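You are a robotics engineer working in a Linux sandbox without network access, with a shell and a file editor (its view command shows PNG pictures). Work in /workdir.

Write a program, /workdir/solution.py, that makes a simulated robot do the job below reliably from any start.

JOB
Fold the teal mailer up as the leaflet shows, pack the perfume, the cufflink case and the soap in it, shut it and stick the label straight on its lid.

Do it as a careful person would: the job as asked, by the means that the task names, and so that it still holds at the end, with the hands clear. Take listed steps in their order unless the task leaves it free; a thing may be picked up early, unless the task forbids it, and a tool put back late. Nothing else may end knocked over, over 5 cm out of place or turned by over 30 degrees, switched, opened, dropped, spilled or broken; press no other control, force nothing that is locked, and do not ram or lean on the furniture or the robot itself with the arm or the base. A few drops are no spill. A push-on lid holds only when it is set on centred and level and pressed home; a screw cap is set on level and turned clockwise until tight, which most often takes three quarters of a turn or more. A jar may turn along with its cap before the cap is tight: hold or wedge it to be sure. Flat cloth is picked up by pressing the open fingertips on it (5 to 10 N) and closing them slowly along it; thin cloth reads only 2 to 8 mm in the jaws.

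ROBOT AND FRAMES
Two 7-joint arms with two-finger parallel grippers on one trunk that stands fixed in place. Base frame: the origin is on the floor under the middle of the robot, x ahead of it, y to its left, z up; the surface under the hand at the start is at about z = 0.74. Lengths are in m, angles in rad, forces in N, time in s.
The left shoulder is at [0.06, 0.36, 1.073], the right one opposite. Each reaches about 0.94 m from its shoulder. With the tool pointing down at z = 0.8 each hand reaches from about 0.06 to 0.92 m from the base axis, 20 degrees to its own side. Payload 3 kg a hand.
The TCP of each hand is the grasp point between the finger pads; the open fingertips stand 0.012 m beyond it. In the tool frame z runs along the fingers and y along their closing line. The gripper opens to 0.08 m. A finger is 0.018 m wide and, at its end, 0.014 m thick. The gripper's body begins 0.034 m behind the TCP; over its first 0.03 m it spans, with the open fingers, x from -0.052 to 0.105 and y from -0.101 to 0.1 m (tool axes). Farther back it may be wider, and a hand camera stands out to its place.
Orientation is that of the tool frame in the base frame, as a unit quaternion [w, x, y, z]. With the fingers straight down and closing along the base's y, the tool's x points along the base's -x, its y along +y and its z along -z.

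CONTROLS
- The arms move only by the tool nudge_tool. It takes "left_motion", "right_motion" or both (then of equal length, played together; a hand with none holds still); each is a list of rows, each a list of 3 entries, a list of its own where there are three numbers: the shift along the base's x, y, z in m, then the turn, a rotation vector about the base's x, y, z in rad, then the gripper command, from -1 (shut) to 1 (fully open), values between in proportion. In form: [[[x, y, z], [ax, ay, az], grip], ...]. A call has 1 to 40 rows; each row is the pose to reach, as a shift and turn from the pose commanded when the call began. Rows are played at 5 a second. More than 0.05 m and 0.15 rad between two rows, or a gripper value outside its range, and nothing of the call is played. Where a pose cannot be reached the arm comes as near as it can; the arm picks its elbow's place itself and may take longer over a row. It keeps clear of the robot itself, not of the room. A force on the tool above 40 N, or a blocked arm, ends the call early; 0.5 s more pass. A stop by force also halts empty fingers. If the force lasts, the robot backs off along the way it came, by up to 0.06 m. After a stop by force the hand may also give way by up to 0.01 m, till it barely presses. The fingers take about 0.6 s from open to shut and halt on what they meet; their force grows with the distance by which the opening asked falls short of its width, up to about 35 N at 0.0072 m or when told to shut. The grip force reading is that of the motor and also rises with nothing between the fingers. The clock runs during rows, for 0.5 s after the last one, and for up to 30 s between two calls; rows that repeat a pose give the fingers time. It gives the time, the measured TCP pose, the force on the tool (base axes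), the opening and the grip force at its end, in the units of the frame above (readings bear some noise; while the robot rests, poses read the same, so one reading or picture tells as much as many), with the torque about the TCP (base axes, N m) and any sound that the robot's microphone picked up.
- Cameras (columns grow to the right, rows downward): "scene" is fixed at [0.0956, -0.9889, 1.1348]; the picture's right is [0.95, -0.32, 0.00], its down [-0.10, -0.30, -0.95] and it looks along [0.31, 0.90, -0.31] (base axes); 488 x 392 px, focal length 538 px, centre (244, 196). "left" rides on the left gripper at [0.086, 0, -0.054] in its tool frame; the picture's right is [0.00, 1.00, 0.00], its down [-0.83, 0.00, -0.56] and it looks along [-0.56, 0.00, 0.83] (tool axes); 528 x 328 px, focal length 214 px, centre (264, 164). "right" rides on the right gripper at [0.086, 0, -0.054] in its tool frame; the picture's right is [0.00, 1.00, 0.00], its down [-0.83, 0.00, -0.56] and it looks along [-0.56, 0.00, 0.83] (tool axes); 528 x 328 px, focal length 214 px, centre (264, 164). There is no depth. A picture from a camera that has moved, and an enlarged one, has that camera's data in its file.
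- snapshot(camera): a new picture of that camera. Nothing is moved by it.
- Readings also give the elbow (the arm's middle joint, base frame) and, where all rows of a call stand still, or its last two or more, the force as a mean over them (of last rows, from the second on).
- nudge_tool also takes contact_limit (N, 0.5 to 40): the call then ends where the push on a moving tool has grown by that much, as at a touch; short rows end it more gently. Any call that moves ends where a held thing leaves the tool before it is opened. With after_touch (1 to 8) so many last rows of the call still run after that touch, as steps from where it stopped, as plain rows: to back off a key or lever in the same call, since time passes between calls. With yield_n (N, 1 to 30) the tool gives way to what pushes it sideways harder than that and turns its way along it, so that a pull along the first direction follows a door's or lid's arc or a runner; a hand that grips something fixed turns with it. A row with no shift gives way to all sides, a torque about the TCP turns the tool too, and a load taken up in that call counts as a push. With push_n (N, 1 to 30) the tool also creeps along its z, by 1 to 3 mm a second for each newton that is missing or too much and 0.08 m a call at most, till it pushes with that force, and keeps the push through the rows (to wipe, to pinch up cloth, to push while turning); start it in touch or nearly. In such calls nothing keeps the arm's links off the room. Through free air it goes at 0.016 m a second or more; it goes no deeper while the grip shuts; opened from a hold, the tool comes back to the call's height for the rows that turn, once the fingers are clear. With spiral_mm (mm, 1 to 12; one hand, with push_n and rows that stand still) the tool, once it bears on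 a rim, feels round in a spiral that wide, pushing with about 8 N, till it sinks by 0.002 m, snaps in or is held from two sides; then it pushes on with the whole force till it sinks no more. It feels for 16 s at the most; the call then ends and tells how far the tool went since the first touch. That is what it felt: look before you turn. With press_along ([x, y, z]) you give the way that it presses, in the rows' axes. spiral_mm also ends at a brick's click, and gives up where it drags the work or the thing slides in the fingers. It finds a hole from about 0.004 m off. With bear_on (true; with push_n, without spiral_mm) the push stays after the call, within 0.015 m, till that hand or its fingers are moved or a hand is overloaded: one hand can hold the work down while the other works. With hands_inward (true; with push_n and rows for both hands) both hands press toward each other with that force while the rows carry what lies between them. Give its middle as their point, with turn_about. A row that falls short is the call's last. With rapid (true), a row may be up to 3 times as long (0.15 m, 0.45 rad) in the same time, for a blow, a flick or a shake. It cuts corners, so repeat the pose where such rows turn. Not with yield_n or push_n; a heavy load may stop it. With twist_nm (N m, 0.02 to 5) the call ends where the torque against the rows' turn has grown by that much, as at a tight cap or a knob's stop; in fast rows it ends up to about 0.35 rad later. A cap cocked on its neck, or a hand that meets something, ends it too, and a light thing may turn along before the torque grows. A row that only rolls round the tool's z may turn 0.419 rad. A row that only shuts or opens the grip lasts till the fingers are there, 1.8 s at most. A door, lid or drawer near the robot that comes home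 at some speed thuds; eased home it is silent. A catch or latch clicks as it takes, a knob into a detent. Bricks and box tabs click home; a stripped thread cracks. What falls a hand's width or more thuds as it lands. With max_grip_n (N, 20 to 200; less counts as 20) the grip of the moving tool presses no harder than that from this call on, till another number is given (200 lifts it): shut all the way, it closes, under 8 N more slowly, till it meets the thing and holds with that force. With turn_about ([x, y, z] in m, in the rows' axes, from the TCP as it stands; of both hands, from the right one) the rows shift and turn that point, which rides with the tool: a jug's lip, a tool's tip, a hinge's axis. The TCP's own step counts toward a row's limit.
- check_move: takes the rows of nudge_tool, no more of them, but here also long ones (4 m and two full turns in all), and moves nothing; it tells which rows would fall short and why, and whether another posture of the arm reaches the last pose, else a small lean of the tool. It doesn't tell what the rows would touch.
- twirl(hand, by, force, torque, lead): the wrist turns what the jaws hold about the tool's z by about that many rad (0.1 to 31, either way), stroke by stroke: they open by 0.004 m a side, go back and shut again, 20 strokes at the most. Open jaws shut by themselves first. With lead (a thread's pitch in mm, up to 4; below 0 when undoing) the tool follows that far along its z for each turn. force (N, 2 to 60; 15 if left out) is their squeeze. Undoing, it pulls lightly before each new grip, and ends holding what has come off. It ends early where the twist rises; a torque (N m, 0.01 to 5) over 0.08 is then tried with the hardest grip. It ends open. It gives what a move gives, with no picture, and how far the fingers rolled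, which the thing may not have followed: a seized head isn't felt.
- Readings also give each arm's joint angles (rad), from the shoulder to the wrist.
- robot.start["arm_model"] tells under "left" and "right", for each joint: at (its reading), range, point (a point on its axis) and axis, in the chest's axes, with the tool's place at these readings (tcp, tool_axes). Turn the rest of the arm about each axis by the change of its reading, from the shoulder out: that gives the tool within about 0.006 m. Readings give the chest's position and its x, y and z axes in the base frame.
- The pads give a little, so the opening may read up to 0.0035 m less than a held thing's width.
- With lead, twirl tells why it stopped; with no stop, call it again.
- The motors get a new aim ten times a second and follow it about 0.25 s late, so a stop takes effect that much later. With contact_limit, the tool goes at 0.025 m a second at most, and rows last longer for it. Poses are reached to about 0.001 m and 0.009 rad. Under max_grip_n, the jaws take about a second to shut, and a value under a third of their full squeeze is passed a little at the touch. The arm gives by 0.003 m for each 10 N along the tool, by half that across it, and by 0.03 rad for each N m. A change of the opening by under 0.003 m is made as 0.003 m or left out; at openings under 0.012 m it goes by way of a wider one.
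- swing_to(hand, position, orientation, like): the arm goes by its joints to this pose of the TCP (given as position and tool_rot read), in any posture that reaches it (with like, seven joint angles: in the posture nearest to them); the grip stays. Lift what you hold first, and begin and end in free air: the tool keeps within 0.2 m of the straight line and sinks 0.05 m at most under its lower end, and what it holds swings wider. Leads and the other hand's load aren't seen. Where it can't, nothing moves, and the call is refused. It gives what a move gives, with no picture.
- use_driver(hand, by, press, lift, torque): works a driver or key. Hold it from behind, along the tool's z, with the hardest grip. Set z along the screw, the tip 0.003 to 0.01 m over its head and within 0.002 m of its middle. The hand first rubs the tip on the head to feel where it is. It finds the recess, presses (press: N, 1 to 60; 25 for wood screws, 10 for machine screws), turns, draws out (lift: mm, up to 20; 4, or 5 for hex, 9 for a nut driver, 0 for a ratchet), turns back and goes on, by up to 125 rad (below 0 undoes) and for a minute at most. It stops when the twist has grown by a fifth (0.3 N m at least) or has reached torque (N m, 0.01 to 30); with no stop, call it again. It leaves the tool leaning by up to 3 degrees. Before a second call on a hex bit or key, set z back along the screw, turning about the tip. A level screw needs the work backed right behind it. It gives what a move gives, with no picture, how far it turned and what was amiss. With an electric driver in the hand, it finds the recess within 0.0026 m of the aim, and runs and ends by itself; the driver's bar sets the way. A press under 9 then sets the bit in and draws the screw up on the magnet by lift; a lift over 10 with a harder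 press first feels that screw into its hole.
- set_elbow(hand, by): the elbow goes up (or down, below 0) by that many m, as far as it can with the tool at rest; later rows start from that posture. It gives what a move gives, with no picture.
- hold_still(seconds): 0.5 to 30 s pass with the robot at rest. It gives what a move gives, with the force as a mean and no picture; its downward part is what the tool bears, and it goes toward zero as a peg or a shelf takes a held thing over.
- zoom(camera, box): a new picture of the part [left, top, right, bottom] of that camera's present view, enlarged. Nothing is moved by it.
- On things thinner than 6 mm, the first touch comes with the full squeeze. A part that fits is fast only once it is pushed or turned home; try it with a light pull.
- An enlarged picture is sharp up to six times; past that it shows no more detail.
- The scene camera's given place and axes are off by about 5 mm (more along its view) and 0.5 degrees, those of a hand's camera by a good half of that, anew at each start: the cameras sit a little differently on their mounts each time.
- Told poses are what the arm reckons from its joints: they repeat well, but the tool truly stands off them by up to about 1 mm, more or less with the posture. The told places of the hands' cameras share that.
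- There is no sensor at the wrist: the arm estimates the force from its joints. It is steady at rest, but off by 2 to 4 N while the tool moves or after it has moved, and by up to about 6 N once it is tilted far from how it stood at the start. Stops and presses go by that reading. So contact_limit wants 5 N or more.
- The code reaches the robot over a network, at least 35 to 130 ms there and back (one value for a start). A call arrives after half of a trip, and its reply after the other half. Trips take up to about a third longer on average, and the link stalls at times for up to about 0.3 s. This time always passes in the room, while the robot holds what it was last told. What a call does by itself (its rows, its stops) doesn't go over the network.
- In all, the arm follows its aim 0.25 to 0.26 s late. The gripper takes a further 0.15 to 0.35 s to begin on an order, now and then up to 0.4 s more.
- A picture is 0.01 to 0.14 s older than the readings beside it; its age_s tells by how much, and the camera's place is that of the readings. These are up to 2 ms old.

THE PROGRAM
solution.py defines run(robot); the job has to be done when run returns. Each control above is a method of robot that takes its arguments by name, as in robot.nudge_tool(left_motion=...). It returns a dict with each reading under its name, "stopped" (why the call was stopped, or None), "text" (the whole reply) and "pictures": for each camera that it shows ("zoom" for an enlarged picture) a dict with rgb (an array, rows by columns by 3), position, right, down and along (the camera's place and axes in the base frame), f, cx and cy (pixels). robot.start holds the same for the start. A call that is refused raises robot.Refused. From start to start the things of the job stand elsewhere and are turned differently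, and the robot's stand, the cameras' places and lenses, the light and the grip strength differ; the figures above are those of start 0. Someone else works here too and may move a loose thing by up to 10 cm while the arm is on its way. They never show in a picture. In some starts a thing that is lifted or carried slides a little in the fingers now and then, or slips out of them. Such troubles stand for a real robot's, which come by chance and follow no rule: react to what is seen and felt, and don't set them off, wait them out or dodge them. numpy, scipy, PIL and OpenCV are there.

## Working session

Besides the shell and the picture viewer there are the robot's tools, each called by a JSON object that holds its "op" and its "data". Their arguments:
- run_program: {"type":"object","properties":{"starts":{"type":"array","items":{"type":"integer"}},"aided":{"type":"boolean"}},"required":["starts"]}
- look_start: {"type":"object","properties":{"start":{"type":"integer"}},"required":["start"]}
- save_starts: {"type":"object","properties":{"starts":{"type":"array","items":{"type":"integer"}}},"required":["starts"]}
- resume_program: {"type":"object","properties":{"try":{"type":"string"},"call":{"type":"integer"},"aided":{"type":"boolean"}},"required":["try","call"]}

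Start 0 reads:
time_s: 0.0
left_position: [0.6397, 0.03, 1.0789]
left_tool_rot: [0.0, 0.0, 1.0, -0.001]
left_wrist_force: [0.0, 0.0, 0.0]
left_ft_torque: [0.0, 0.0, 0.0]
left_width: 0.08
left_grasp_force: 0.0
left_joint angles: [0.461, 0.365, 0.068, 1.553, -0.024, 1.223, 0.534]
left_elbow: [0.2281, 0.271, 1.339]
right_position: [0.4513, -0.3616, 1.0031]
right_tool_rot: [0.0, 0.0, 1.0, 0.0]
right_wrist_force: [0.0, 0.0, 0.0]
right_ft_torque: [0.0, 0.0, 0.0]
right_width: 0.08
right_grasp_force: 0.1
right_joint angles: [-0.059, -0.386, 0.056, 2.663, 0.028, 0.864, -0.026]
right_elbow: [0.0179, -0.3529, 1.3971]
chest position: [0.0, 0.0, 1.0729]
chest axes: [[1.0, 0.0, 0.0], [0.0, 1.0, 0.0], [0.0, 0.0, 1.0]]
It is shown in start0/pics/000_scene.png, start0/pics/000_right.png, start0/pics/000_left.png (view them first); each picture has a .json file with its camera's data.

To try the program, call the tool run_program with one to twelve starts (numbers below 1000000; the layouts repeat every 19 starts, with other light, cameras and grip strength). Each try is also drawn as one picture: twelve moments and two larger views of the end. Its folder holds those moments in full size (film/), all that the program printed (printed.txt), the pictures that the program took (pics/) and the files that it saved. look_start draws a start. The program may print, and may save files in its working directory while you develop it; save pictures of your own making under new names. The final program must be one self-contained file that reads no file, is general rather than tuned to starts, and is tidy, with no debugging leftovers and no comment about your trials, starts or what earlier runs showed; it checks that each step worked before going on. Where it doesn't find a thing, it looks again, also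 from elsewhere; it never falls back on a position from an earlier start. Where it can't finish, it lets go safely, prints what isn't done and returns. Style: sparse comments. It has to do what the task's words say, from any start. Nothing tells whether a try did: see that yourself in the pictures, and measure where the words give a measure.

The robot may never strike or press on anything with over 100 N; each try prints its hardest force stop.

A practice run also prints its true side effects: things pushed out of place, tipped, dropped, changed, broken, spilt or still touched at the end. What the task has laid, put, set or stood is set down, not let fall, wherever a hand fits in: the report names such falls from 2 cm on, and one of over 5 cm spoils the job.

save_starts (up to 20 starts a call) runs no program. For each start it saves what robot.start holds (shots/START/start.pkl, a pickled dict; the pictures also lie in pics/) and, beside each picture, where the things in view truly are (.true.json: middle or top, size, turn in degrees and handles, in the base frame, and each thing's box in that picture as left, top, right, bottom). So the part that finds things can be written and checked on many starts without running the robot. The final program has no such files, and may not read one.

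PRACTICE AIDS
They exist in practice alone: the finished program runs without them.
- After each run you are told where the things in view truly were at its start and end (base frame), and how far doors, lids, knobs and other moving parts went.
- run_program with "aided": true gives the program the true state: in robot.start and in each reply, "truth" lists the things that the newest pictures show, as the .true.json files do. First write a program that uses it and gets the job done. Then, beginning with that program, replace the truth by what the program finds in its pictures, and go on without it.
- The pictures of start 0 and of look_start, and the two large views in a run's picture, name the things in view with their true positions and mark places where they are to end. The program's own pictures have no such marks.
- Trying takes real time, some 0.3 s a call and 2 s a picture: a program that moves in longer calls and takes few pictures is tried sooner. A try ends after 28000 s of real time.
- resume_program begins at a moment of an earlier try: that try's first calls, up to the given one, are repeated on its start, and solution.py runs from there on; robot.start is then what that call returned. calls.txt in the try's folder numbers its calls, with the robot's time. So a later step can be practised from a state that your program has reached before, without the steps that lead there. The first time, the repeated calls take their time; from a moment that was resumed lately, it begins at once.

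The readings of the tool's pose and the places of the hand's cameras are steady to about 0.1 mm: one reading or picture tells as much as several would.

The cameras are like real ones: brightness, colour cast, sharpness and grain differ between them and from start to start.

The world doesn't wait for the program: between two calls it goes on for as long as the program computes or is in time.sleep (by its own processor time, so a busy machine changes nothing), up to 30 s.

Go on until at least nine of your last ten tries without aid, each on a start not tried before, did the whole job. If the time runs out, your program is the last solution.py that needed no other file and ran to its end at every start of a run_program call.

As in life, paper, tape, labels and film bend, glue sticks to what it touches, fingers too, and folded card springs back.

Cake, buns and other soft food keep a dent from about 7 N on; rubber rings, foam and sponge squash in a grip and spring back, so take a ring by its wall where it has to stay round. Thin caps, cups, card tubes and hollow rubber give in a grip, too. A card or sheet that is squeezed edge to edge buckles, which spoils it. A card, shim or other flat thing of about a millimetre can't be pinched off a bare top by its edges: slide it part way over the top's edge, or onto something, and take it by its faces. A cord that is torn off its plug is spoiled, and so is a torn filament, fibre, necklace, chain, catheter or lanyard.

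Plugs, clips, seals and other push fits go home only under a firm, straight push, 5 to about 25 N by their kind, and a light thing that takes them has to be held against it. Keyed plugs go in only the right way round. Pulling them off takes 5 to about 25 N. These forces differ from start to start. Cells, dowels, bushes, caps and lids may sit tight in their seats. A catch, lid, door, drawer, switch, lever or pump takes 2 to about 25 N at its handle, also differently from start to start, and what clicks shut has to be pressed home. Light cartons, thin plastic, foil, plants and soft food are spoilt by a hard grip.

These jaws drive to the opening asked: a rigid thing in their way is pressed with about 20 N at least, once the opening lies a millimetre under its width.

```bash
cd /workdir; ls -laR . | head -50; for f in start0/pics/*.json; do echo $f; cat $f; echo; done; nproc; free -g
```

```text
.:
total 16
drwxr-xr-x  4 agent agent 4096 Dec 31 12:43 .
drwxr-xr-x 22 root  root  4096 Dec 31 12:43 ..
drwxr-xr-x  2 agent agent 4096 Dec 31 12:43 pics
drwxr-xr-x  3 agent agent 4096 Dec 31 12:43 start0

./pics:
total 8
drwxr-xr-x 2 agent agent 4096 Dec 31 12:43 .
drwxr-xr-x 4 agent agent 4096 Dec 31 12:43 ..

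./start0:
total 12
drwxr-xr-x 3 agent agent 4096 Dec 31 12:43 .
drwxr-xr-x 4 agent agent 4096 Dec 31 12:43 ..
drwxr-xr-x 2 agent agent 4096 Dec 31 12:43 pics

./start0/pics:
total 772
drwxr-xr-x 2 agent agent   4096 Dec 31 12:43 .
drwxr-xr-x 3 agent agent   4096 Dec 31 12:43 ..
-rw-r--r-- 1 agent agent    196 Jan  1  1970 000_left.json
-rw-r--r-- 1 agent agent 207604 Jan  1  1970 000_left.png
-rw-r--r-- 1 agent agent    196 Jan  1  1970 000_right.json
-rw-r--r-- 1 agent agent 228324 Jan  1  1970 000_right.png
-rw-r--r-- 1 agent agent    198 Jan  1  1970 000_scene.json
-rw-r--r-- 1 agent agent 327968 Jan  1  1970 000_scene.png
start0/pics/000_left.json
{"position": [0.5531, 0.0293, 1.1347], "right": [0.0006, 1.0, -0.0023], "down": [0.8256, 0.0008, 0.5643], "along": [0.5643, -0.0021, -0.8256], "f": 213.6, "cx": 264.0, "cy": 164.0, "age_s": 0.037}
start0/pics/000_right.json
{"position": [0.364, -0.3614, 1.0575], "right": [0.0013, 1.0, -0.0011], "down": [0.8255, -0.0004, 0.5644], "along": [0.5644, -0.0016, -0.8255], "f": 213.6, "cx": 264.0, "cy": 164.0, "age_s": 0.02}
start0/pics/000_scene.json
{"position": [0.0956, -0.9889, 1.1348], "right": [0.9465, -0.3226, 0.0], "down": [-0.1011, -0.2967, -0.9496], "along": [0.3064, 0.8988, -0.3134], "f": 538.5, "cx": 244.0, "cy": 196.0, "age_s": 0.05}
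2
               total        used        free      shared  buff/cache   available
Mem:               3           0           3           0           0           3
Swap:              0           0           0
```

View /workdir/start0/pics/000_scene.png

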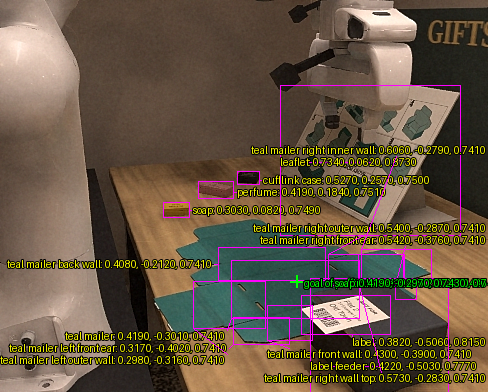

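View /workdir/start0/pics/000_right.png

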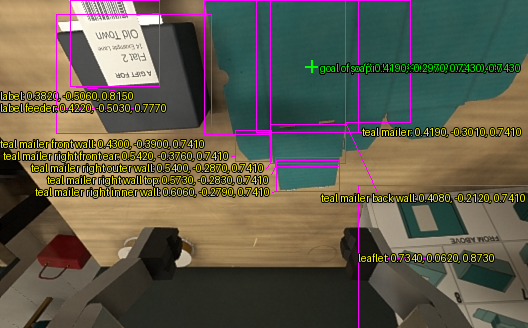

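View /workdir/start0/pics/000_left.png

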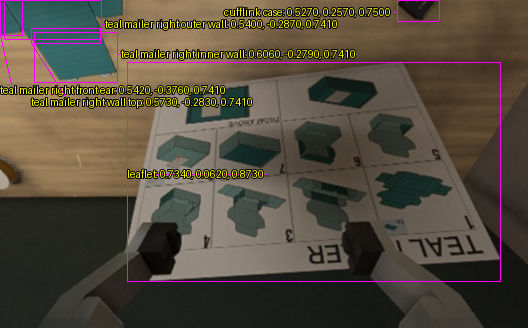

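{"op": "save_starts", "data": {"starts": [0,1,2,3,4,5,6,7,8,9,10,11,12,13,14,15,16,17,18]}}

```text
shots/0: start.pkl, pics/000_scene.true.json, pics/000_right.true.json, pics/000_left.true.json
shots/1: start.pkl, pics/000_scene.true.json, pics/000_right.true.json, pics/000_left.true.json
shots/2: start.pkl, pics/000_scene.true.json, pics/000_right.true.json, pics/000_left.true.json
shots/3: start.pkl, pics/000_scene.true.json, pics/000_right.true.json, pics/000_left.true.json
shots/4: start.pkl, pics/000_scene.true.json, pics/000_right.true.json, pics/000_left.true.json
shots/5: start.pkl, pics/000_scene.true.json, pics/000_right.true.json, pics/000_left.true.json
shots/6: start.pkl, pics/000_scene.true.json, pics/000_right.true.json, pics/000_left.true.json
shots/7: start.pkl, pics/000_scene.true.json, pics/000_right.true.json, pics/000_left.true.json
shots/8: start.pkl, pics/000_scene.true.json, pics/000_right.true.json, pics/000_left.true.json
shots/9: start.pkl, pics/000_scene.true.json, pics/000_right.true.json, pics/000_left.true.json
shots/10: start.pkl, pics/000_scene.true.json, pics/000_right.true.json, pics/000_left.true.json
shots/11: start.pkl, pics/000_scene.true.json, pics/000_right.true.json, pics/000_left.true.json
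shots/12: start.pkl, pics/000_scene.true.json, pics/000_right.true.json, pics/000_left.true.json
shots/13: start.pkl, pics/000_scene.true.json, pics/000_right.true.json, pics/000_left.true.json
shots/14: start.pkl, pics/000_scene.true.json, pics/000_right.true.json, pics/000_left.true.json
shots/15: start.pkl, pics/000_scene.true.json, pics/000_right.true.json, pics/000_left.true.json
shots/16: start.pkl, pics/000_scene.true.json, pics/000_right.true.json, pics/000_left.true.json
shots/17: start.pkl, pics/000_scene.true.json, pics/000_right.true.json, pics/000_left.true.json
shots/18: start.pkl, pics/000_scene.true.json, pics/000_right.true.json, pics/000_left.true.json
```

```bash
cd /workdir; ls -R shots | head -30; for f in shots/0/pics/*.true.json; do echo $f; cat $f; echo; done
```

```text
shots:
0
1
10
11
12
13
14
15
16
17
18
2
3
4
5
6
7
8
9

shots/0:
pics
start.pkl

shots/0/pics:
000_left.json
000_left.png
000_left.true.json
000_right.json
shots/0/pics/000_left.true.json
{"time_s": 0.0, "things": [{"name": "teal mailer", "centre": [0.419, -0.301, 0.741], "size": [0.181, 0.118, 0.003], "yaw": 7.0, "tilt": 0, "foot_top_z": [0.74, 0.743]}, {"name": "perfume", "centre": [0.419, 0.184, 0.751], "size": [0.08, 0.03, 0.022], "yaw": 131.0, "tilt": 0, "foot_top_z": [0.74, 0.762]}, {"name": "teal mailer inside", "top": [0.419, -0.297, 0.743], "size": [0.137, 0.091], "yaw": 7.0}, {"name": "cufflink case", "centre": [0.527, 0.257, 0.75], "size": [0.05, 0.04, 0.02], "yaw": 150.0, "tilt": 0, "foot_top_z": [0.74, 0.76], "box": [397, 0, 439, 21]}, {"name": "soap", "centre": [0.303, 0.082, 0.749], "size": [0.052, 0.036, 0.018], "yaw": 170.0, "tilt": 0, "foot_top_z": [0.74, 0.758]}, {"name": "label", "centre": [0.382, -0.506, 0.815], "size": [0.056, 0.084, 0.0], "yaw": -86.0, "tilt":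 0, "foot_top_z": [0.814, 0.816]}, {"name": "teal mailer front wall", "centre": [0.43, -0.39, 0.741], "moves": "turns", "axis": [-0.99, -0.12, 0.0], "pivot": [0.426, -0.36, 0.741], "now": 0.0, "shut_open": [90.0, 0.0]}, {"name": "label feeder", "centre": [0.422, -0.503, 0.777], "size": [0.12, 0.118, 0.075], "yaw": -86.0, "tilt": 0, "foot_top_z": [0.74, 0.815]}, {"name": "leaflet", "centre": [0.734, 0.062, 0.873], "size": [0.42, 0.193, 0.265], "yaw": -84.0, "tilt": 0, "foot_top_z": [0.74, 1.005], "box": [127, 62, 500, 281]}, {"name": "teal mailer right front ear", "centre": [0.542, -0.376, 0.741], "handles": [[0.562, -0.369, 0.741]], "moves": "turns", "axis": [0.12, -0.99, 0.0], "pivot": [0.516, -0.381, 0.741], "now": -0.0, "shut_open": [90.0, 0.0], "box": [0, 0, 22, 35]}, {"name": "teal mailer right outer wall", "centre": [0.54, -0.287, 0.741], "moves": "turns", "axis": [0.12, -0.99, 0.0], "pivot": [0.509, -0.291, 0.741], "now": -0.0, "shut_open": [90.0, 0.0], "box": [4, 0, 101, 39]}, {"name": "teal mailer left front ear", "centre": [0.317, -0.402, 0.741], "handles": [[0.296, -0.401, 0.741]], "moves": "turns", "axis": [-0.12, 0.99, 0.0], "pivot": [0.343, -0.401, 0.741], "now": -0.0, "shut_open": [90.0, 0.0]}, {"name": "teal mailer right wall top", "centre": [0.573, -0.283, 0.741], "moves": "turns", "axis": [0.12, -0.99, 0.0], "pivot": [0.57, -0.283, 0.741], "now": 0.0, "shut_open": [90.0, 0.0], "box": [31, 28, 100, 43]}, {"name": "teal mailer back wall", "centre": [0.408, -0.212, 0.741], "moves": "turns", "axis": [0.99, 0.12, 0.0], "pivot": [0.412, -0.243, 0.741], "now": -0.0, "shut_open": [90.0, 0.0]}, {"name": "teal mailer left outer wall", "centre": [0.298, -0.316, 0.741], "moves": "turns", "axis": [-0.12, 0.99, 0.0], "pivot": [0.329, -0.312, 0.741], "now": -0.0, "shut_open":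 [90.0, 0.0]}, {"name": "teal mailer right inner wall", "centre": [0.606, -0.279, 0.741], "handles": [[0.628, -0.276, 0.741]], "moves": "turns", "axis": [0.12, -0.99, 0.0], "pivot": [0.576, -0.283, 0.741], "now": 0.0, "shut_open": [90.0, 0.0], "box": [34, 32, 117, 82]}]}
shots/0/pics/000_right.true.json
{"time_s": 0.0, "things": [{"name": "teal mailer", "centre": [0.419, -0.301, 0.741], "size": [0.181, 0.118, 0.003], "yaw": 7.0, "tilt": 0, "foot_top_z": [0.74, 0.743], "box": [256, 0, 358, 132]}, {"name": "perfume", "centre": [0.419, 0.184, 0.751], "size": [0.08, 0.03, 0.022], "yaw": 131.0, "tilt": 0, "foot_top_z": [0.74, 0.762]}, {"name": "teal mailer inside", "top": [0.419, -0.297, 0.743], "size": [0.137, 0.091], "yaw": 7.0}, {"name": "cufflink case", "centre": [0.527, 0.257, 0.75], "size": [0.05, 0.04, 0.02], "yaw": 150.0, "tilt": 0, "foot_top_z": [0.74, 0.76]}, {"name": "soap", "centre": [0.303, 0.082, 0.749], "size": [0.052, 0.036, 0.018], "yaw": 170.0, "tilt": 0, "foot_top_z": [0.74, 0.758]}, {"name": "label", "centre": [0.382, -0.506, 0.815], "size": [0.056, 0.084, 0.0], "yaw": -86.0, "tilt": 0, "foot_top_z": [0.814, 0.816], "box": [70, 0, 159, 86]}, {"name": "teal mailer front wall", "centre": [0.43, -0.39, 0.741], "moves": "turns", "axis": [-0.99, -0.12, 0.0], "pivot": [0.426, -0.36, 0.741], "now": 0.0, "shut_open": [90.0, 0.0], "box": [204, 0, 270, 134]}, {"name": "label feeder", "centre": [0.422, -0.503, 0.777], "size": [0.12, 0.118, 0.075], "yaw": -86.0, "tilt": 0, "foot_top_z": [0.74, 0.815], "box": [56, 14, 211, 133]}, {"name": "leaflet", "centre": [0.734, 0.062, 0.873], "size": [0.42, 0.193, 0.265], "yaw": -84.0, "tilt": 0, "foot_top_z": [0.74, 1.005], "box": [358, 185, 528, 328]}, {"name": "teal mailer right front ear", "centre": [0.542, -0.376, 0.741], "handles":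 [[0.562, -0.369, 0.741]], "moves": "turns", "axis": [0.12, -0.99, 0.0], "pivot": [0.516, -0.381, 0.741], "now": -0.0, "shut_open": [90.0, 0.0], "box": [235, 130, 271, 161]}, {"name": "teal mailer right outer wall", "centre": [0.54, -0.287, 0.741], "moves": "turns", "axis": [0.12, -0.99, 0.0], "pivot": [0.509, -0.291, 0.741], "now": -0.0, "shut_open": [90.0, 0.0], "box": [270, 124, 345, 163]}, {"name": "teal mailer left front ear", "centre": [0.317, -0.402, 0.741], "handles": [[0.296, -0.401, 0.741]], "moves": "turns", "axis": [-0.12, 0.99, 0.0], "pivot": [0.343, -0.401, 0.741], "now": -0.0, "shut_open": [90.0, 0.0]}, {"name": "teal mailer right wall top", "centre": [0.573, -0.283, 0.741], "moves": "turns", "axis": [0.12, -0.99, 0.0], "pivot": [0.57, -0.283, 0.741], "now": 0.0, "shut_open": [90.0, 0.0], "box": [275, 157, 339, 166]}, {"name": "teal mailer back wall", "centre": [0.408, -0.212, 0.741], "moves": "turns", "axis": [0.99, 0.12, 0.0], "pivot": [0.412, -0.243, 0.741], "now": -0.0, "shut_open": [90.0, 0.0], "box": [345, 0, 410, 122]}, {"name": "teal mailer left outer wall", "centre": [0.298, -0.316, 0.741], "moves": "turns", "axis": [-0.12, 0.99, 0.0], "pivot": [0.329, -0.312, 0.741], "now": -0.0, "shut_open": [90.0, 0.0]}, {"name": "teal mailer right inner wall", "centre": [0.606, -0.279, 0.741], "handles": [[0.628, -0.276, 0.741]], "moves": "turns", "axis": [0.12, -0.99, 0.0], "pivot": [0.576, -0.283, 0.741], "now": 0.0, "shut_open": [90.0, 0.0], "box": [276, 160, 339, 191]}]}
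shots/0/pics/000_scene.true.json
{"time_s": 0.0, "things": [{"name": "teal mailer", "centre": [0.419, -0.301, 0.741], "size": [0.181, 0.118, 0.003], "yaw": 7.0, "tilt": 0, "foot_top_z": [0.74, 0.743], "box": [231, 260, 359, 318]}, {"name": "perfume", "centre": [0.419, 0.184, 0.751], "size": [0.08, 0.03, 0.022], "yaw": 131.0, "tilt": 0, "foot_top_z": [0.74, 0.762], "box": [198, 181, 233, 198]}, {"name": "teal mailer inside", "top": [0.419, -0.297, 0.743], "size": [0.137, 0.091], "yaw": 7.0}, {"name": "cufflink case", "centre": [0.527, 0.257, 0.75], "size": [0.05, 0.04, 0.02], "yaw": 150.0, "tilt": 0, "foot_top_z": [0.74, 0.76], "box": [237, 171, 259, 184]}, {"name": "soap", "centre": [0.303, 0.082, 0.749], "size": [0.052, 0.036, 0.018], "yaw": 170.0, "tilt": 0, "foot_top_z": [0.74, 0.758], "box": [163, 202, 189, 217]}, {"name": "label", "centre": [0.382, -0.506, 0.815], "size": [0.056, 0.084, 0.0], "yaw": -86.0, "tilt": 0, "foot_top_z": [0.814, 0.816], "box": [301, 295, 390, 334]}, {"name": "teal mailer front wall", "centre": [0.43, -0.39, 0.741], "moves": "turns", "axis": [-0.99, -0.12, 0.0], "pivot": [0.426, -0.36, 0.741], "now": 0.0, "shut_open": [90.0, 0.0], "box": [267, 305, 312, 340]}, {"name": "label feeder", "centre": [0.422, -0.503, 0.777], "size": [0.12, 0.118, 0.075], "yaw": -86.0, "tilt": 0, "foot_top_z": [0.74, 0.815], "box": [310, 278, 448, 392]}, {"name": "leaflet", "centre": [0.734, 0.062, 0.873], "size": [0.42, 0.193, 0.265], "yaw": -84.0, "tilt": 0, "foot_top_z": [0.74, 1.005], "box": [280, 85, 460, 235]}, {"name": "teal mailer right front ear", "centre": [0.542, -0.376, 0.741], "handles": [[0.562, -0.369, 0.741]], "moves": "turns", "axis": [0.12, -0.99, 0.0], "pivot": [0.516, -0.381, 0.741], "now": -0.0, "shut_open": [90.0, 0.0], "box": [395, 285, 416,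 299]}, {"name": "teal mailer right outer wall", "centre": [0.54, -0.287, 0.741], "moves": "turns", "axis": [0.12, -0.99, 0.0], "pivot": [0.509, -0.291, 0.741], "now": -0.0, "shut_open": [90.0, 0.0], "box": [328, 254, 403, 285]}, {"name": "teal mailer left front ear", "centre": [0.317, -0.402, 0.741], "handles": [[0.296, -0.401, 0.741]], "moves": "turns", "axis": [-0.12, 0.99, 0.0], "pivot": [0.343, -0.401, 0.741], "now": -0.0, "shut_open": [90.0, 0.0], "box": [233, 317, 289, 344]}, {"name": "teal mailer right wall top", "centre": [0.573, -0.283, 0.741], "moves": "turns", "axis": [0.12, -0.99, 0.0], "pivot": [0.57, -0.283, 0.741], "now": 0.0, "shut_open": [90.0, 0.0], "box": [358, 254, 404, 282]}, {"name": "teal mailer back wall", "centre": [0.408, -0.212, 0.741], "moves": "turns", "axis": [0.99, 0.12, 0.0], "pivot": [0.412, -0.243, 0.741], "now": -0.0, "shut_open": [90.0, 0.0], "box": [218, 247, 325, 280]}, {"name": "teal mailer left outer wall", "centre": [0.298, -0.316, 0.741], "moves": "turns", "axis": [-0.12, 0.99, 0.0], "pivot": [0.329, -0.312, 0.741], "now": -0.0, "shut_open": [90.0, 0.0], "box": [193, 281, 265, 328]}, {"name": "teal mailer right inner wall", "centre": [0.606, -0.279, 0.741], "handles": [[0.628, -0.276, 0.741]], "moves": "turns", "axis": [0.12, -0.99, 0.0], "pivot": [0.576, -0.283, 0.741], "now": 0.0, "shut_open": [90.0, 0.0], "box": [361, 249, 431, 282]}]}
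```

```bash
cd /workdir; cat > ls_starts.py <<'E'
import json,pickle,numpy as np
for s in range(19):
    T={}
    for c in ['scene','left','right']:
        for t in json.load(open(f'shots/{s}/pics/000_{c}.true.json'))['things']: T[t['name']]=t
    st=pickle.load(open(f'shots/{s}/start.pkl','rb'))
    print('==',s, 'L',st['left_position'],'R',st['right_position'],'cam',st['pictures']['scene']['position'])
    for n,t in T.items():
        if 'moves' in t: continue
        print('   ',n,t.get('centre',t.get('top')),t.get('size'),t.get('yaw'))
print(st.keys()); print(st['arm_model']); print(st['text'])
E
python3 ls_starts.py; python3 -c "import mujoco" ; pip list 2>/dev/null
```

```text
== 0 L [0.6397, 0.03, 1.0789] R [0.4513, -0.3616, 1.0031] cam [ 0.0956 -0.9889  1.1348]
    teal mailer [0.419, -0.301, 0.741] [0.181, 0.118, 0.003] 7.0
    perfume [0.419, 0.184, 0.751] [0.08, 0.03, 0.022] 131.0
    teal mailer inside [0.419, -0.297, 0.743] [0.137, 0.091] 7.0
    cufflink case [0.527, 0.257, 0.75] [0.05, 0.04, 0.02] 150.0
    soap [0.303, 0.082, 0.749] [0.052, 0.036, 0.018] 170.0
    label [0.382, -0.506, 0.815] [0.056, 0.084, 0.0] -86.0
    label feeder [0.422, -0.503, 0.777] [0.12, 0.118, 0.075] -86.0
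    leaflet [0.734, 0.062, 0.873] [0.42, 0.193, 0.265] -84.0
== 1 L [0.5176, 0.1065, 1.0594] R [0.5186, -0.3117, 1.0444] cam [-0.1698 -0.8309  1.0956]
    teal mailer [0.399, -0.193, 0.741] [0.181, 0.118, 0.003] -82.0
    perfume [0.403, 0.169, 0.751] [0.08, 0.03, 0.022] -85.0
    teal mailer inside [0.403, -0.192, 0.743] [0.137, 0.091] -82.0
    cufflink case [0.504, 0.202, 0.75] [0.05, 0.04, 0.02] -155.0
    soap [0.653, 0.077, 0.749] [0.052, 0.036, 0.018] 6.0
    label [0.524, -0.479, 0.815] [0.056, 0.084, 0.0] -85.0
    label feeder [0.565, -0.475, 0.777] [0.12, 0.118, 0.075] -85.0
== 2 L [0.5174, -0.01, 0.9764] R [0.3737, -0.3542, 1.0125] cam [-0.0538 -0.9512  1.2077]
    teal mailer [0.49, -0.272, 0.741] [0.181, 0.118, 0.003] 72.0
    perfume [0.465, 0.142, 0.751] [0.08, 0.03, 0.022] -93.0
    teal mailer inside [0.487, -0.271, 0.743] [0.137, 0.091] 72.0
    cufflink case [0.41, 0.026, 0.75] [0.05, 0.04, 0.02] -59.0
    soap [0.309, 0.09, 0.749] [0.052, 0.036, 0.018] -34.0
    label [0.348, -0.549, 0.815] [0.056, 0.084, 0.0] -94.0
== 3 L [0.5516, 0.112, 0.9999] R [0.424, -0.3566, 1.0386] cam [-0.0807 -1.1421  1.1226]
    teal mailer [0.467, -0.25, 0.741] [0.181, 0.118, 0.003] -85.0
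    perfume [0.579, 0.01, 0.751] [0.08, 0.03, 0.022] -45.0
    teal mailer inside [0.471, -0.25, 0.743] [0.137, 0.091] -85.0
    cufflink case [0.489, 0.081, 0.75] [0.05, 0.04, 0.02] 93.0
    soap [0.517, 0.198, 0.749] [0.052, 0.036, 0.018] -66.0
    label [0.635, -0.427, 0.815] [0.056, 0.084, 0.0] -89.0
== 4 L [0.5508, 0.3812, 0.9764] R [0.4086, -0.0367, 1.053] cam [ 0.2149 -0.7599  1.2787]
    teal mailer [0.533, 0.03, 0.741] [0.181, 0.118, 0.003] -21.0
    perfume [0.394, 0.252, 0.751] [0.08, 0.03, 0.022] -120.0
    teal mailer inside [0.534, 0.034, 0.743] [0.137, 0.091] -21.0
    cufflink case [0.685, 0.363, 0.75] [0.05, 0.04, 0.02] -68.0
    soap [0.533, 0.372, 0.749] [0.052, 0.036, 0.018] -71.0
    label [0.535, -0.272, 0.815] [0.056, 0.084, 0.0] -118.0
== 5 L [0.5268, 0.2093, 0.9844] R [0.5572, -0.3198, 0.9839] cam [ 0.1407 -0.9685  1.199 ]
    teal mailer [0.403, -0.129, 0.741] [0.181, 0.118, 0.003] 25.0
    perfume [0.445, 0.19, 0.751] [0.08, 0.03, 0.022] 85.0
    teal mailer inside [0.402, -0.126, 0.743] [0.137, 0.091] 25.0
    cufflink case [0.547, 0.139, 0.75] [0.05, 0.04, 0.02] -161.0
    soap [0.578, 0.264, 0.749] [0.052, 0.036, 0.018] -14.0
    label [0.438, -0.49, 0.815] [0.056, 0.084, 0.0] -55.0
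    label feeder [0.472, -0.467, 0.777] [0.12, 0.118, 0.075] -55.0
    leaflet [0.796, 0.134, 0.873] [0.42, 0.193, 0.265] -81.0
== 6 L [0.5256, 0.2252, 0.9832] R [0.4709, -0.2225, 1.0768] cam [ 0.2179 -0.9138  1.1482]
    teal mailer [0.433, -0.085, 0.741] [0.181, 0.118, 0.003] -94.0
    perfume [0.56, 0.192, 0.751] [0.08, 0.03, 0.022] -163.0
    teal mailer inside [0.437, -0.085, 0.743] [0.137, 0.091] -94.0
    cufflink case [0.374, 0.243, 0.75] [0.05, 0.04, 0.02] 105.0
    soap [0.468, 0.248, 0.749] [0.052, 0.036, 0.018] 98.0
    label [0.567, -0.399, 0.815] [0.056, 0.084, 0.0] -77.0
    leaflet [0.808, 0.16, 0.873] [0.42, 0.193, 0.265] -77.0
== 7 L [0.4774, 0.2872, 1.0392] R [0.5518, -0.1224, 1.0365] cam [-0.7903 -1.7342  1.3971]
    teal mailer [0.482, 0.049, 0.741] [0.181, 0.118, 0.003] -144.0
    perfume [0.485, 0.337, 0.751] [0.08, 0.03, 0.022] 55.0
    teal mailer inside [0.484, 0.045, 0.743] [0.137, 0.091] -144.0
    cufflink case [0.656, 0.369, 0.75] [0.05, 0.04, 0.02] 88.0
    label [0.382, -0.283, 0.815] [0.056, 0.084, 0.0] -56.0
    label feeder [0.416, -0.26, 0.777] [0.12, 0.118, 0.075] -56.0
== 8 L [0.5217, 0.3471, 1.0054] R [0.5488, -0.1695, 1.0506] cam [0.1862 0.0211 1.8483]
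    teal mailer [0.363, -0.012, 0.741] [0.181, 0.118, 0.003] -117.0
    perfume [0.469, 0.31, 0.751] [0.08, 0.03, 0.022] 180.0
    teal mailer inside [0.367, -0.014, 0.743] [0.137, 0.091] -117.0
    cufflink case [0.588, 0.132, 0.75] [0.05, 0.04, 0.02] -137.0
    soap [0.365, 0.348, 0.749] [0.052, 0.036, 0.018] 104.0
    label [0.562, -0.42, 0.815] [0.056, 0.084, 0.0] -88.0
    leaflet [0.76, 0.195, 0.873] [0.42, 0.193, 0.265] -98.0
    label feeder [0.603, -0.419, 0.777] [0.12, 0.118, 0.075] -88.0
== 9 L [0.5534, 0.3622, 1.0668] R [0.5167, -0.1303, 1.0391] cam [0.0849 0.1154 2.1623]
    teal mailer [0.521, 0.024, 0.741] [0.181, 0.118, 0.003] -122.0
    perfume [0.691, 0.272, 0.751] [0.08, 0.03, 0.022] 139.0
    teal mailer inside [0.525, 0.022, 0.743] [0.137, 0.091] -122.0
    cufflink case [0.472, 0.348, 0.75] [0.05, 0.04, 0.02] -145.0
    soap [0.726, 0.109, 0.749] [0.052, 0.036, 0.018] -31.0
    label [0.534, -0.399, 0.815] [0.056, 0.084, 0.0] -60.0
    label feeder [0.569, -0.378, 0.777] [0.12, 0.118, 0.075] -60.0
== 10 L [0.5263, 0.239, 1.0348] R [0.6298, -0.2264, 1.0379] cam [ 0.0011 -0.8046  1.0567]
    teal mailer [0.519, -0.127, 0.741] [0.181, 0.118, 0.003] -106.0
    perfume [0.67, 0.195, 0.751] [0.08, 0.03, 0.022] -120.0
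    teal mailer inside [0.523, -0.128, 0.743] [0.137, 0.091] -106.0
    cufflink case [0.512, 0.173, 0.75] [0.05, 0.04, 0.02] -55.0
    soap [0.465, 0.291, 0.749] [0.052, 0.036, 0.018] -179.0
    label [0.64, -0.405, 0.815] [0.056, 0.084, 0.0] -120.0
    label feeder [0.676, -0.426, 0.777] [0.12, 0.118, 0.075] -120.0
== 11 L [0.4336, 0.297, 1.0106] R [0.5807, -0.2374, 1.0492] cam [ 0.0746 -0.0457  1.801 ]
    teal mailer [0.422, 0.006, 0.741] [0.181, 0.118, 0.003] -109.0
    perfume [0.517, 0.285, 0.751] [0.08, 0.03, 0.022] 5.0
    teal mailer inside [0.426, 0.005, 0.743] [0.137, 0.091] -109.0
    cufflink case [0.402, 0.272, 0.75] [0.05, 0.04, 0.02] 68.0
    soap [0.607, 0.198, 0.749] [0.052, 0.036, 0.018] 39.0
    label [0.443, -0.446, 0.815] [0.056, 0.084, 0.0] -89.0
    label feeder [0.484, -0.445, 0.777] [0.12, 0.118, 0.075] -89.0
== 12 L [0.4789, 0.3122, 1.0794] R [0.5704, -0.1912, 1.0484] cam [ 0.2688 -0.849   1.1148]
    teal mailer [0.519, 0.013, 0.741] [0.181, 0.118, 0.003] -117.0
    perfume [0.721, 0.167, 0.751] [0.08, 0.03, 0.022] 149.0
    teal mailer inside [0.523, 0.011, 0.743] [0.137, 0.091] -117.0
    cufflink case [0.647, 0.266, 0.75] [0.05, 0.04, 0.02] 118.0
    soap [0.458, 0.368, 0.749] [0.052, 0.036, 0.018] 159.0
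    label [0.664, -0.324, 0.815] [0.056, 0.084, 0.0] -97.0
    label feeder [0.705, -0.33, 0.777] [0.12, 0.118, 0.075] -97.0
== 13 L [0.5252, 0.3731, 0.9999] R [0.4816, -0.0586, 0.9816] cam [ 0.2972 -0.7892  1.1272]
    teal mailer [0.384, 0.046, 0.741] [0.181, 0.118, 0.003] -105.0
    perfume [0.35, 0.379, 0.751] [0.08, 0.03, 0.022] -155.0
    teal mailer inside [0.387, 0.045, 0.743] [0.137, 0.091] -105.0
    cufflink case [0.492, 0.363, 0.75] [0.05, 0.04, 0.02] 98.0
    soap [0.567, 0.214, 0.749] [0.052, 0.036, 0.018] 152.0
    label [0.528, -0.254, 0.815] [0.056, 0.084, 0.0] -112.0
    label feeder [0.567, -0.269, 0.777] [0.12, 0.118, 0.075] -112.0
== 14 L [0.5572, 0.207, 1.0405] R [0.584, -0.3338, 1.0619] cam [-0.0704 -0.8949  1.0694]
    teal mailer [0.436, -0.068, 0.741] [0.181, 0.118, 0.003] -176.0
    perfume [0.524, 0.227, 0.751] [0.08, 0.03, 0.022] 131.0
    teal mailer inside [0.437, -0.072, 0.743] [0.137, 0.091] -176.0
    cufflink case [0.607, 0.119, 0.75] [0.05, 0.04, 0.02] -32.0
    soap [0.415, 0.246, 0.749] [0.052, 0.036, 0.018] 44.0
    label [0.608, -0.464, 0.815] [0.056, 0.084, 0.0] -65.0
    label feeder [0.645, -0.446, 0.777] [0.12, 0.118, 0.075] -65.0
    leaflet [0.838, 0.185, 0.873] [0.42, 0.193, 0.265] -92.0
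== 15 L [0.5135, 0.2258, 1.0657] R [0.5747, -0.2297, 1.0127] cam [-0.0286 -0.8071  1.0825]
    teal mailer [0.372, -0.081, 0.741] [0.181, 0.118, 0.003] -110.0
    perfume [0.607, 0.147, 0.751] [0.08, 0.03, 0.022] -85.0
    teal mailer inside [0.376, -0.082, 0.743] [0.137, 0.091] -110.0
    cufflink case [0.476, 0.359, 0.75] [0.05, 0.04, 0.02] -166.0
    soap [0.422, 0.212, 0.749] [0.052, 0.036, 0.018] 13.0
    label [0.619, -0.403, 0.815] [0.056, 0.084, 0.0] -89.0
    label feeder [0.66, -0.402, 0.777] [0.12, 0.118, 0.075] -89.0
== 16 L [0.5192, 0.1982, 1.0599] R [0.5381, -0.2632, 1.027] cam [ 4.000e-04 -9.077e-01  1.264e+00]
    teal mailer [0.472, -0.152, 0.741] [0.181, 0.118, 0.003] 128.0
    perfume [0.422, 0.263, 0.751] [0.08, 0.03, 0.022] -171.0
    teal mailer inside [0.469, -0.154, 0.743] [0.137, 0.091] 128.0
    cufflink case [0.503, 0.171, 0.75] [0.05, 0.04, 0.02] -146.0
    soap [0.33, 0.169, 0.749] [0.052, 0.036, 0.018] 2.0
    label [0.401, -0.466, 0.815] [0.056, 0.084, 0.0] -124.0
    label feeder [0.435, -0.489, 0.777] [0.12, 0.118, 0.075] -124.0
== 17 L [0.5778, 0.1438, 0.9785] R [0.5864, -0.3202, 0.9848] cam [ 0.1038 -0.9129  1.093 ]
    teal mailer [0.374, -0.132, 0.741] [0.181, 0.118, 0.003] -91.0
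    perfume [0.437, 0.256, 0.751] [0.08, 0.03, 0.022] -125.0
    teal mailer inside [0.378, -0.132, 0.743] [0.137, 0.091] -91.0
    cufflink case [0.491, 0.057, 0.75] [0.05, 0.04, 0.02] -160.0
    soap [0.342, 0.14, 0.749] [0.052, 0.036, 0.018] 169.0
    label [0.558, -0.414, 0.815] [0.056, 0.084, 0.0] -62.0
    label feeder [0.595, -0.394, 0.777] [0.12, 0.118, 0.075] -62.0
    leaflet [0.759, 0.108, 0.873] [0.42, 0.193, 0.265] -82.0
== 18 L [0.6526, 0.1815, 1.0278] R [0.5166, -0.3398, 1.0763] cam [ 0.2795 -1.1039  1.0916]
    teal mailer [0.349, -0.145, 0.741] [0.181, 0.118, 0.003] -73.0
    perfume [0.404, 0.208, 0.751] [0.08, 0.03, 0.022] -17.0
    teal mailer inside [0.353, -0.143, 0.743] [0.137, 0.091] -73.0
    cufflink case [0.525, 0.199, 0.75] [0.05, 0.04, 0.02] -146.0
    soap [0.571, 0.321, 0.749] [0.052, 0.036, 0.018] 76.0
    label [0.323, -0.536, 0.815] [0.056, 0.084, 0.0] -86.0
    leaflet [0.77, 0.012, 0.873] [0.42, 0.193, 0.265] -82.0
    label feeder [0.364, -0.533, 0.777] [0.12, 0.118, 0.075] -86.0
dict_keys(['stopped', 'text', 'time_s', 'left_position', 'left_tool_rot', 'left_wrist_force', 'left_ft_torque', 'left_width', 'left_grasp_force', 'left_joint angles', 'left_elbow', 'right_position', 'right_tool_rot', 'right_wrist_force', 'right_ft_torque', 'right_width', 'right_grasp_force', 'right_joint angles', 'right_elbow', 'chest position', 'chest axes', 'pictures', 'arm_model'])
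{'left': {'at': [0.2166, 0.2508, 0.08221, 1.85337, -0.02356, 1.03865, 0.30892], 'range': [[-2.86234, 2.86234], [-1.72788, 1.72788], [-2.86234, 2.86234], [0.10472, 3.03687], [-2.86234, 2.86234], [-0.57596, 3.12414], [-3.64774, 2.07694]], 'point': [[0.06, 0.36, 0.0], [0.06, 0.36, 0.0], [0.1366, 0.3432, 0.3061], [0.2129, 0.3194, 0.2857], [0.5687, 0.2082, 0.1619], [0.5687, 0.2082, 0.1619], [0.6525, 0.1815, 0.0549]], 'axis': [[0.0, 0.0, -1.0], [0.2149, 0.9766, 0.0], [-0.2423, 0.0533, -0.9687], [0.2919, 0.9562, -0.0204], [-0.821, 0.2614, 0.5075], [0.3033, 0.9529, -0.0001], [0.0001, 0.0001, 1.0]], 'slides': [False, False, False, False, False, False, False], 'tcp': [0.6525, 0.1815, -0.0451], 'tool_axes': [[-1.0, -0.0007, 0.0001], [-0.0007, 1.0, -0.0001], [-0.0001, -0.0001, -1.0]]}, 'right': {'at': [0.05323, -0.27437, -0.0089, 2.35689, -0.00209, 1.05941, 0.0459], 'range': [[-2.86234, 2.86234], [-1.72788, 1.72788], [-2.86234, 2.86234], [0.10472, 3.03687], [-2.86234, 2.86234], [-0.57596, 3.12414], [-3.64774, 2.07694]], 'point': [[0.06, -0.36, 0.0], [0.06, -0.36, 0.0], [-0.0255, -0.3646, 0.3042], [0.0538, -0.3611, 0.3265], [0.4287, -0.3441, 0.2104], [0.4287, -0.3441, 0.2104], [0.5165, -0.34, 0.1034]], 'axis': [[0.0, 0.0, 1.0], [-0.0532, 0.9986, 0.0], [-0.2705, -0.0144, 0.9626], [-0.0445, 0.999, 0.0024], [0.871, 0.04, -0.4897], [-0.0455, 0.999, 0.0007], [-0.0004, 0.0007, -1.0]], 'slides': [False, False, False, False, False, False, False], 'tcp': [0.5165, -0.3399, 0.0034], 'tool_axes': [[-1.0, 0.0004, 0.0004], [0.0004, 1.0, 0.0007], [-0.0004, 0.0007, -1.0]]}}
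time_s: 0.0
left_position: [0.6526, 0.1815, 1.0278]
left_tool_rot: [0.0, 0.0, 1.0, 0.0]
left_wrist_force: [0.0, 0.0, 0.0]
left_ft_torque: [0.0, 0.0, 0.0]
left_width: 0.08
left_grasp_force: 0.1
left_joint angles: [0.216, 0.251, 0.082, 1.854, -0.023, 1.038, 0.309]
left_elbow: [0.213, 0.319, 1.3591]
right_position: [0.5166, -0.3398, 1.0763]
right_tool_rot: [0.0, 0.0, 1.0, 0.0]
right_wrist_force: [0.0, 0.0, 0.0]
right_ft_torque: [0.0, 0.0, 0.0]
right_width: 0.08
right_grasp_force: 0.1
right_joint angles: [0.052, -0.274, -0.009, 2.356, -0.002, 1.059, 0.045]
right_elbow: [0.0541, -0.3612, 1.4001]
chest position: [-0.0, 0.0, 1.073]
chest axes: [[1.0, 0.0, 0.0], [0.0, 1.0, 0.0], [0.0, 0.0, 1.0]]
```

```bash
cd /workdir; cat > mont.py <<'E'
import sys
from PIL import Image, ImageDraw
def mont(files,out,cols=3,scale=1.0,labels=None):
    ims=[Image.open(f).convert('RGB') for f in files]
    w=int(max(i.width for i in ims)*scale);h=int(max(i.height for i in ims)*scale)
    rows=(len(ims)+cols-1)//cols
    M=Image.new('RGB',(w*cols,h*rows))
    for k,i in enumerate(ims):
        i=i.resize((int(i.width*scale),int(i.height*scale)),Image.LANCZOS)
        ImageDraw.Draw(i).text((3,3),labels[k] if labels else files[k][-28:],fill=(255,255,0))
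        M.paste(i,((k%cols)*w,(k//cols)*h))
    M.save(out)
if __name__=='__main__':
    mont(sys.argv[4:],sys.argv[1],int(sys.argv[2]),float(sys.argv[3]))
E
python3 mont.py /tmp/m.png 4 0.8 shots/{0,1,2,3,4,5,6,7,8,9,10,11}/pics/000_scene.png
```

```text
(no output)
```

View /tmp/m.png

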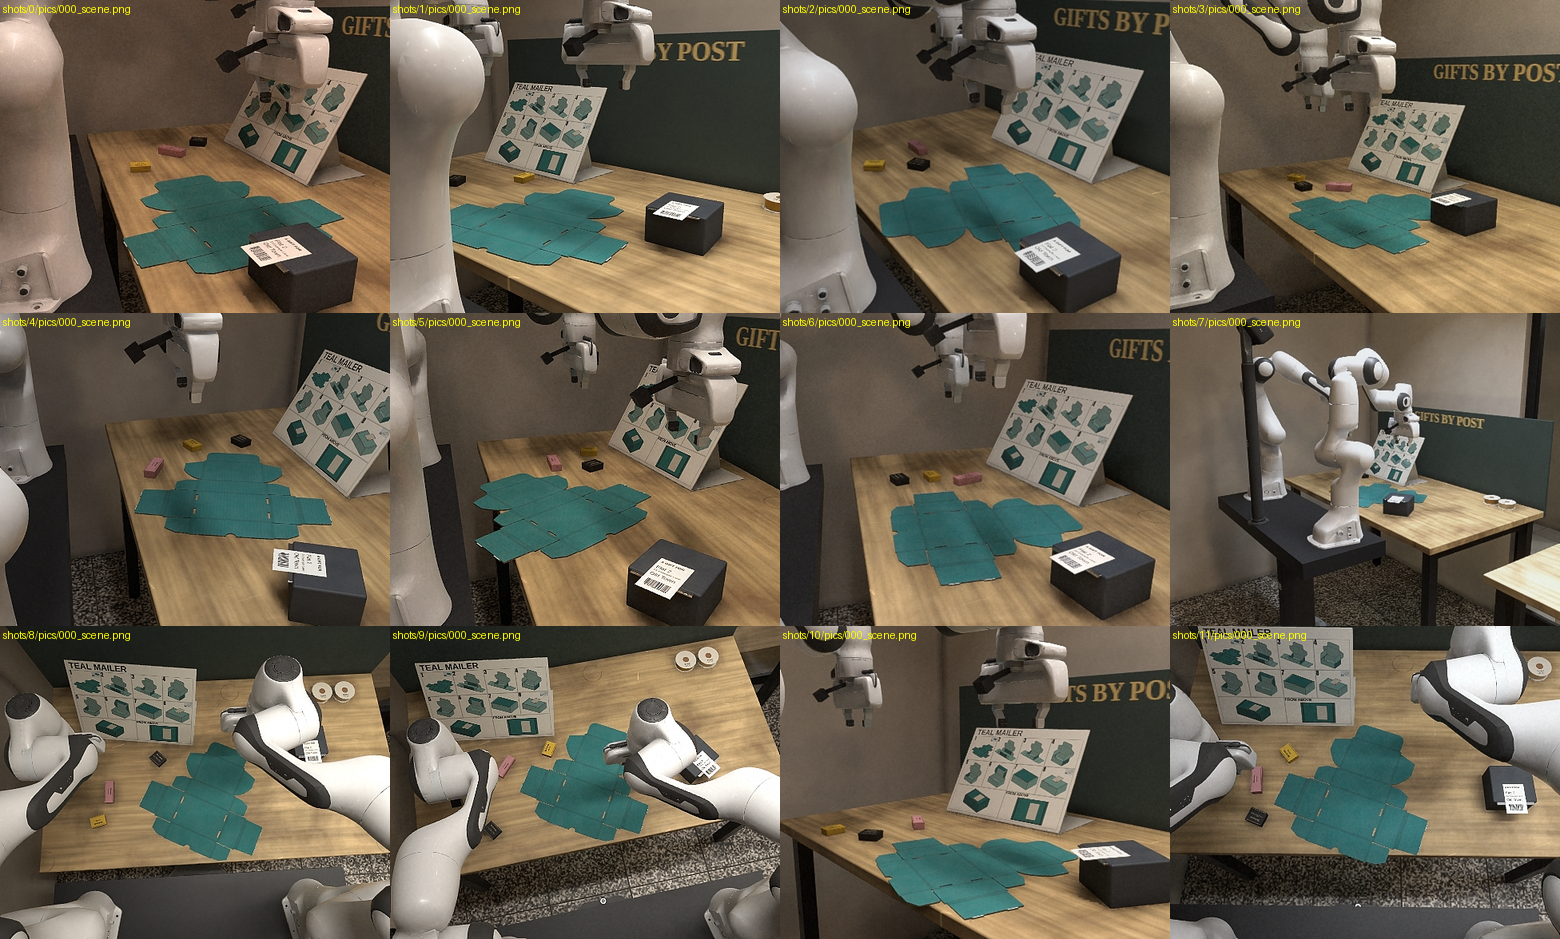

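```bash
cd /workdir; python3 -V; python3 -c "
import numpy,scipy,cv2,PIL;print(numpy.__version__,scipy.__version__,cv2.__version__,PIL.__version__)"; python3 -c "import matplotlib" 2>&1 | tail -1
cat > solution.py <<'E'
import json
def run(robot):
    p=robot.start['pictures']['scene']
    print(p['rgb'].shape)
    print(json.dumps(robot.start.get('truth')))
    robot.zoom(camera='scene',box=[250,70,450,230])
    for b in ([285,85,345,135],[325,88,385,138],[375,92,435,142],[275,120,335,170],[320,125,380,175],[365,130,425,180],[270,158,340,210],[335,165,405,222]):
        robot.zoom(camera='scene',box=b)
E
```

```text
Python 3.13.15
2.3.5 1.16.1 4.12.0 12.3.0
ModuleNotFoundError: No module named 'matplotlib'
```

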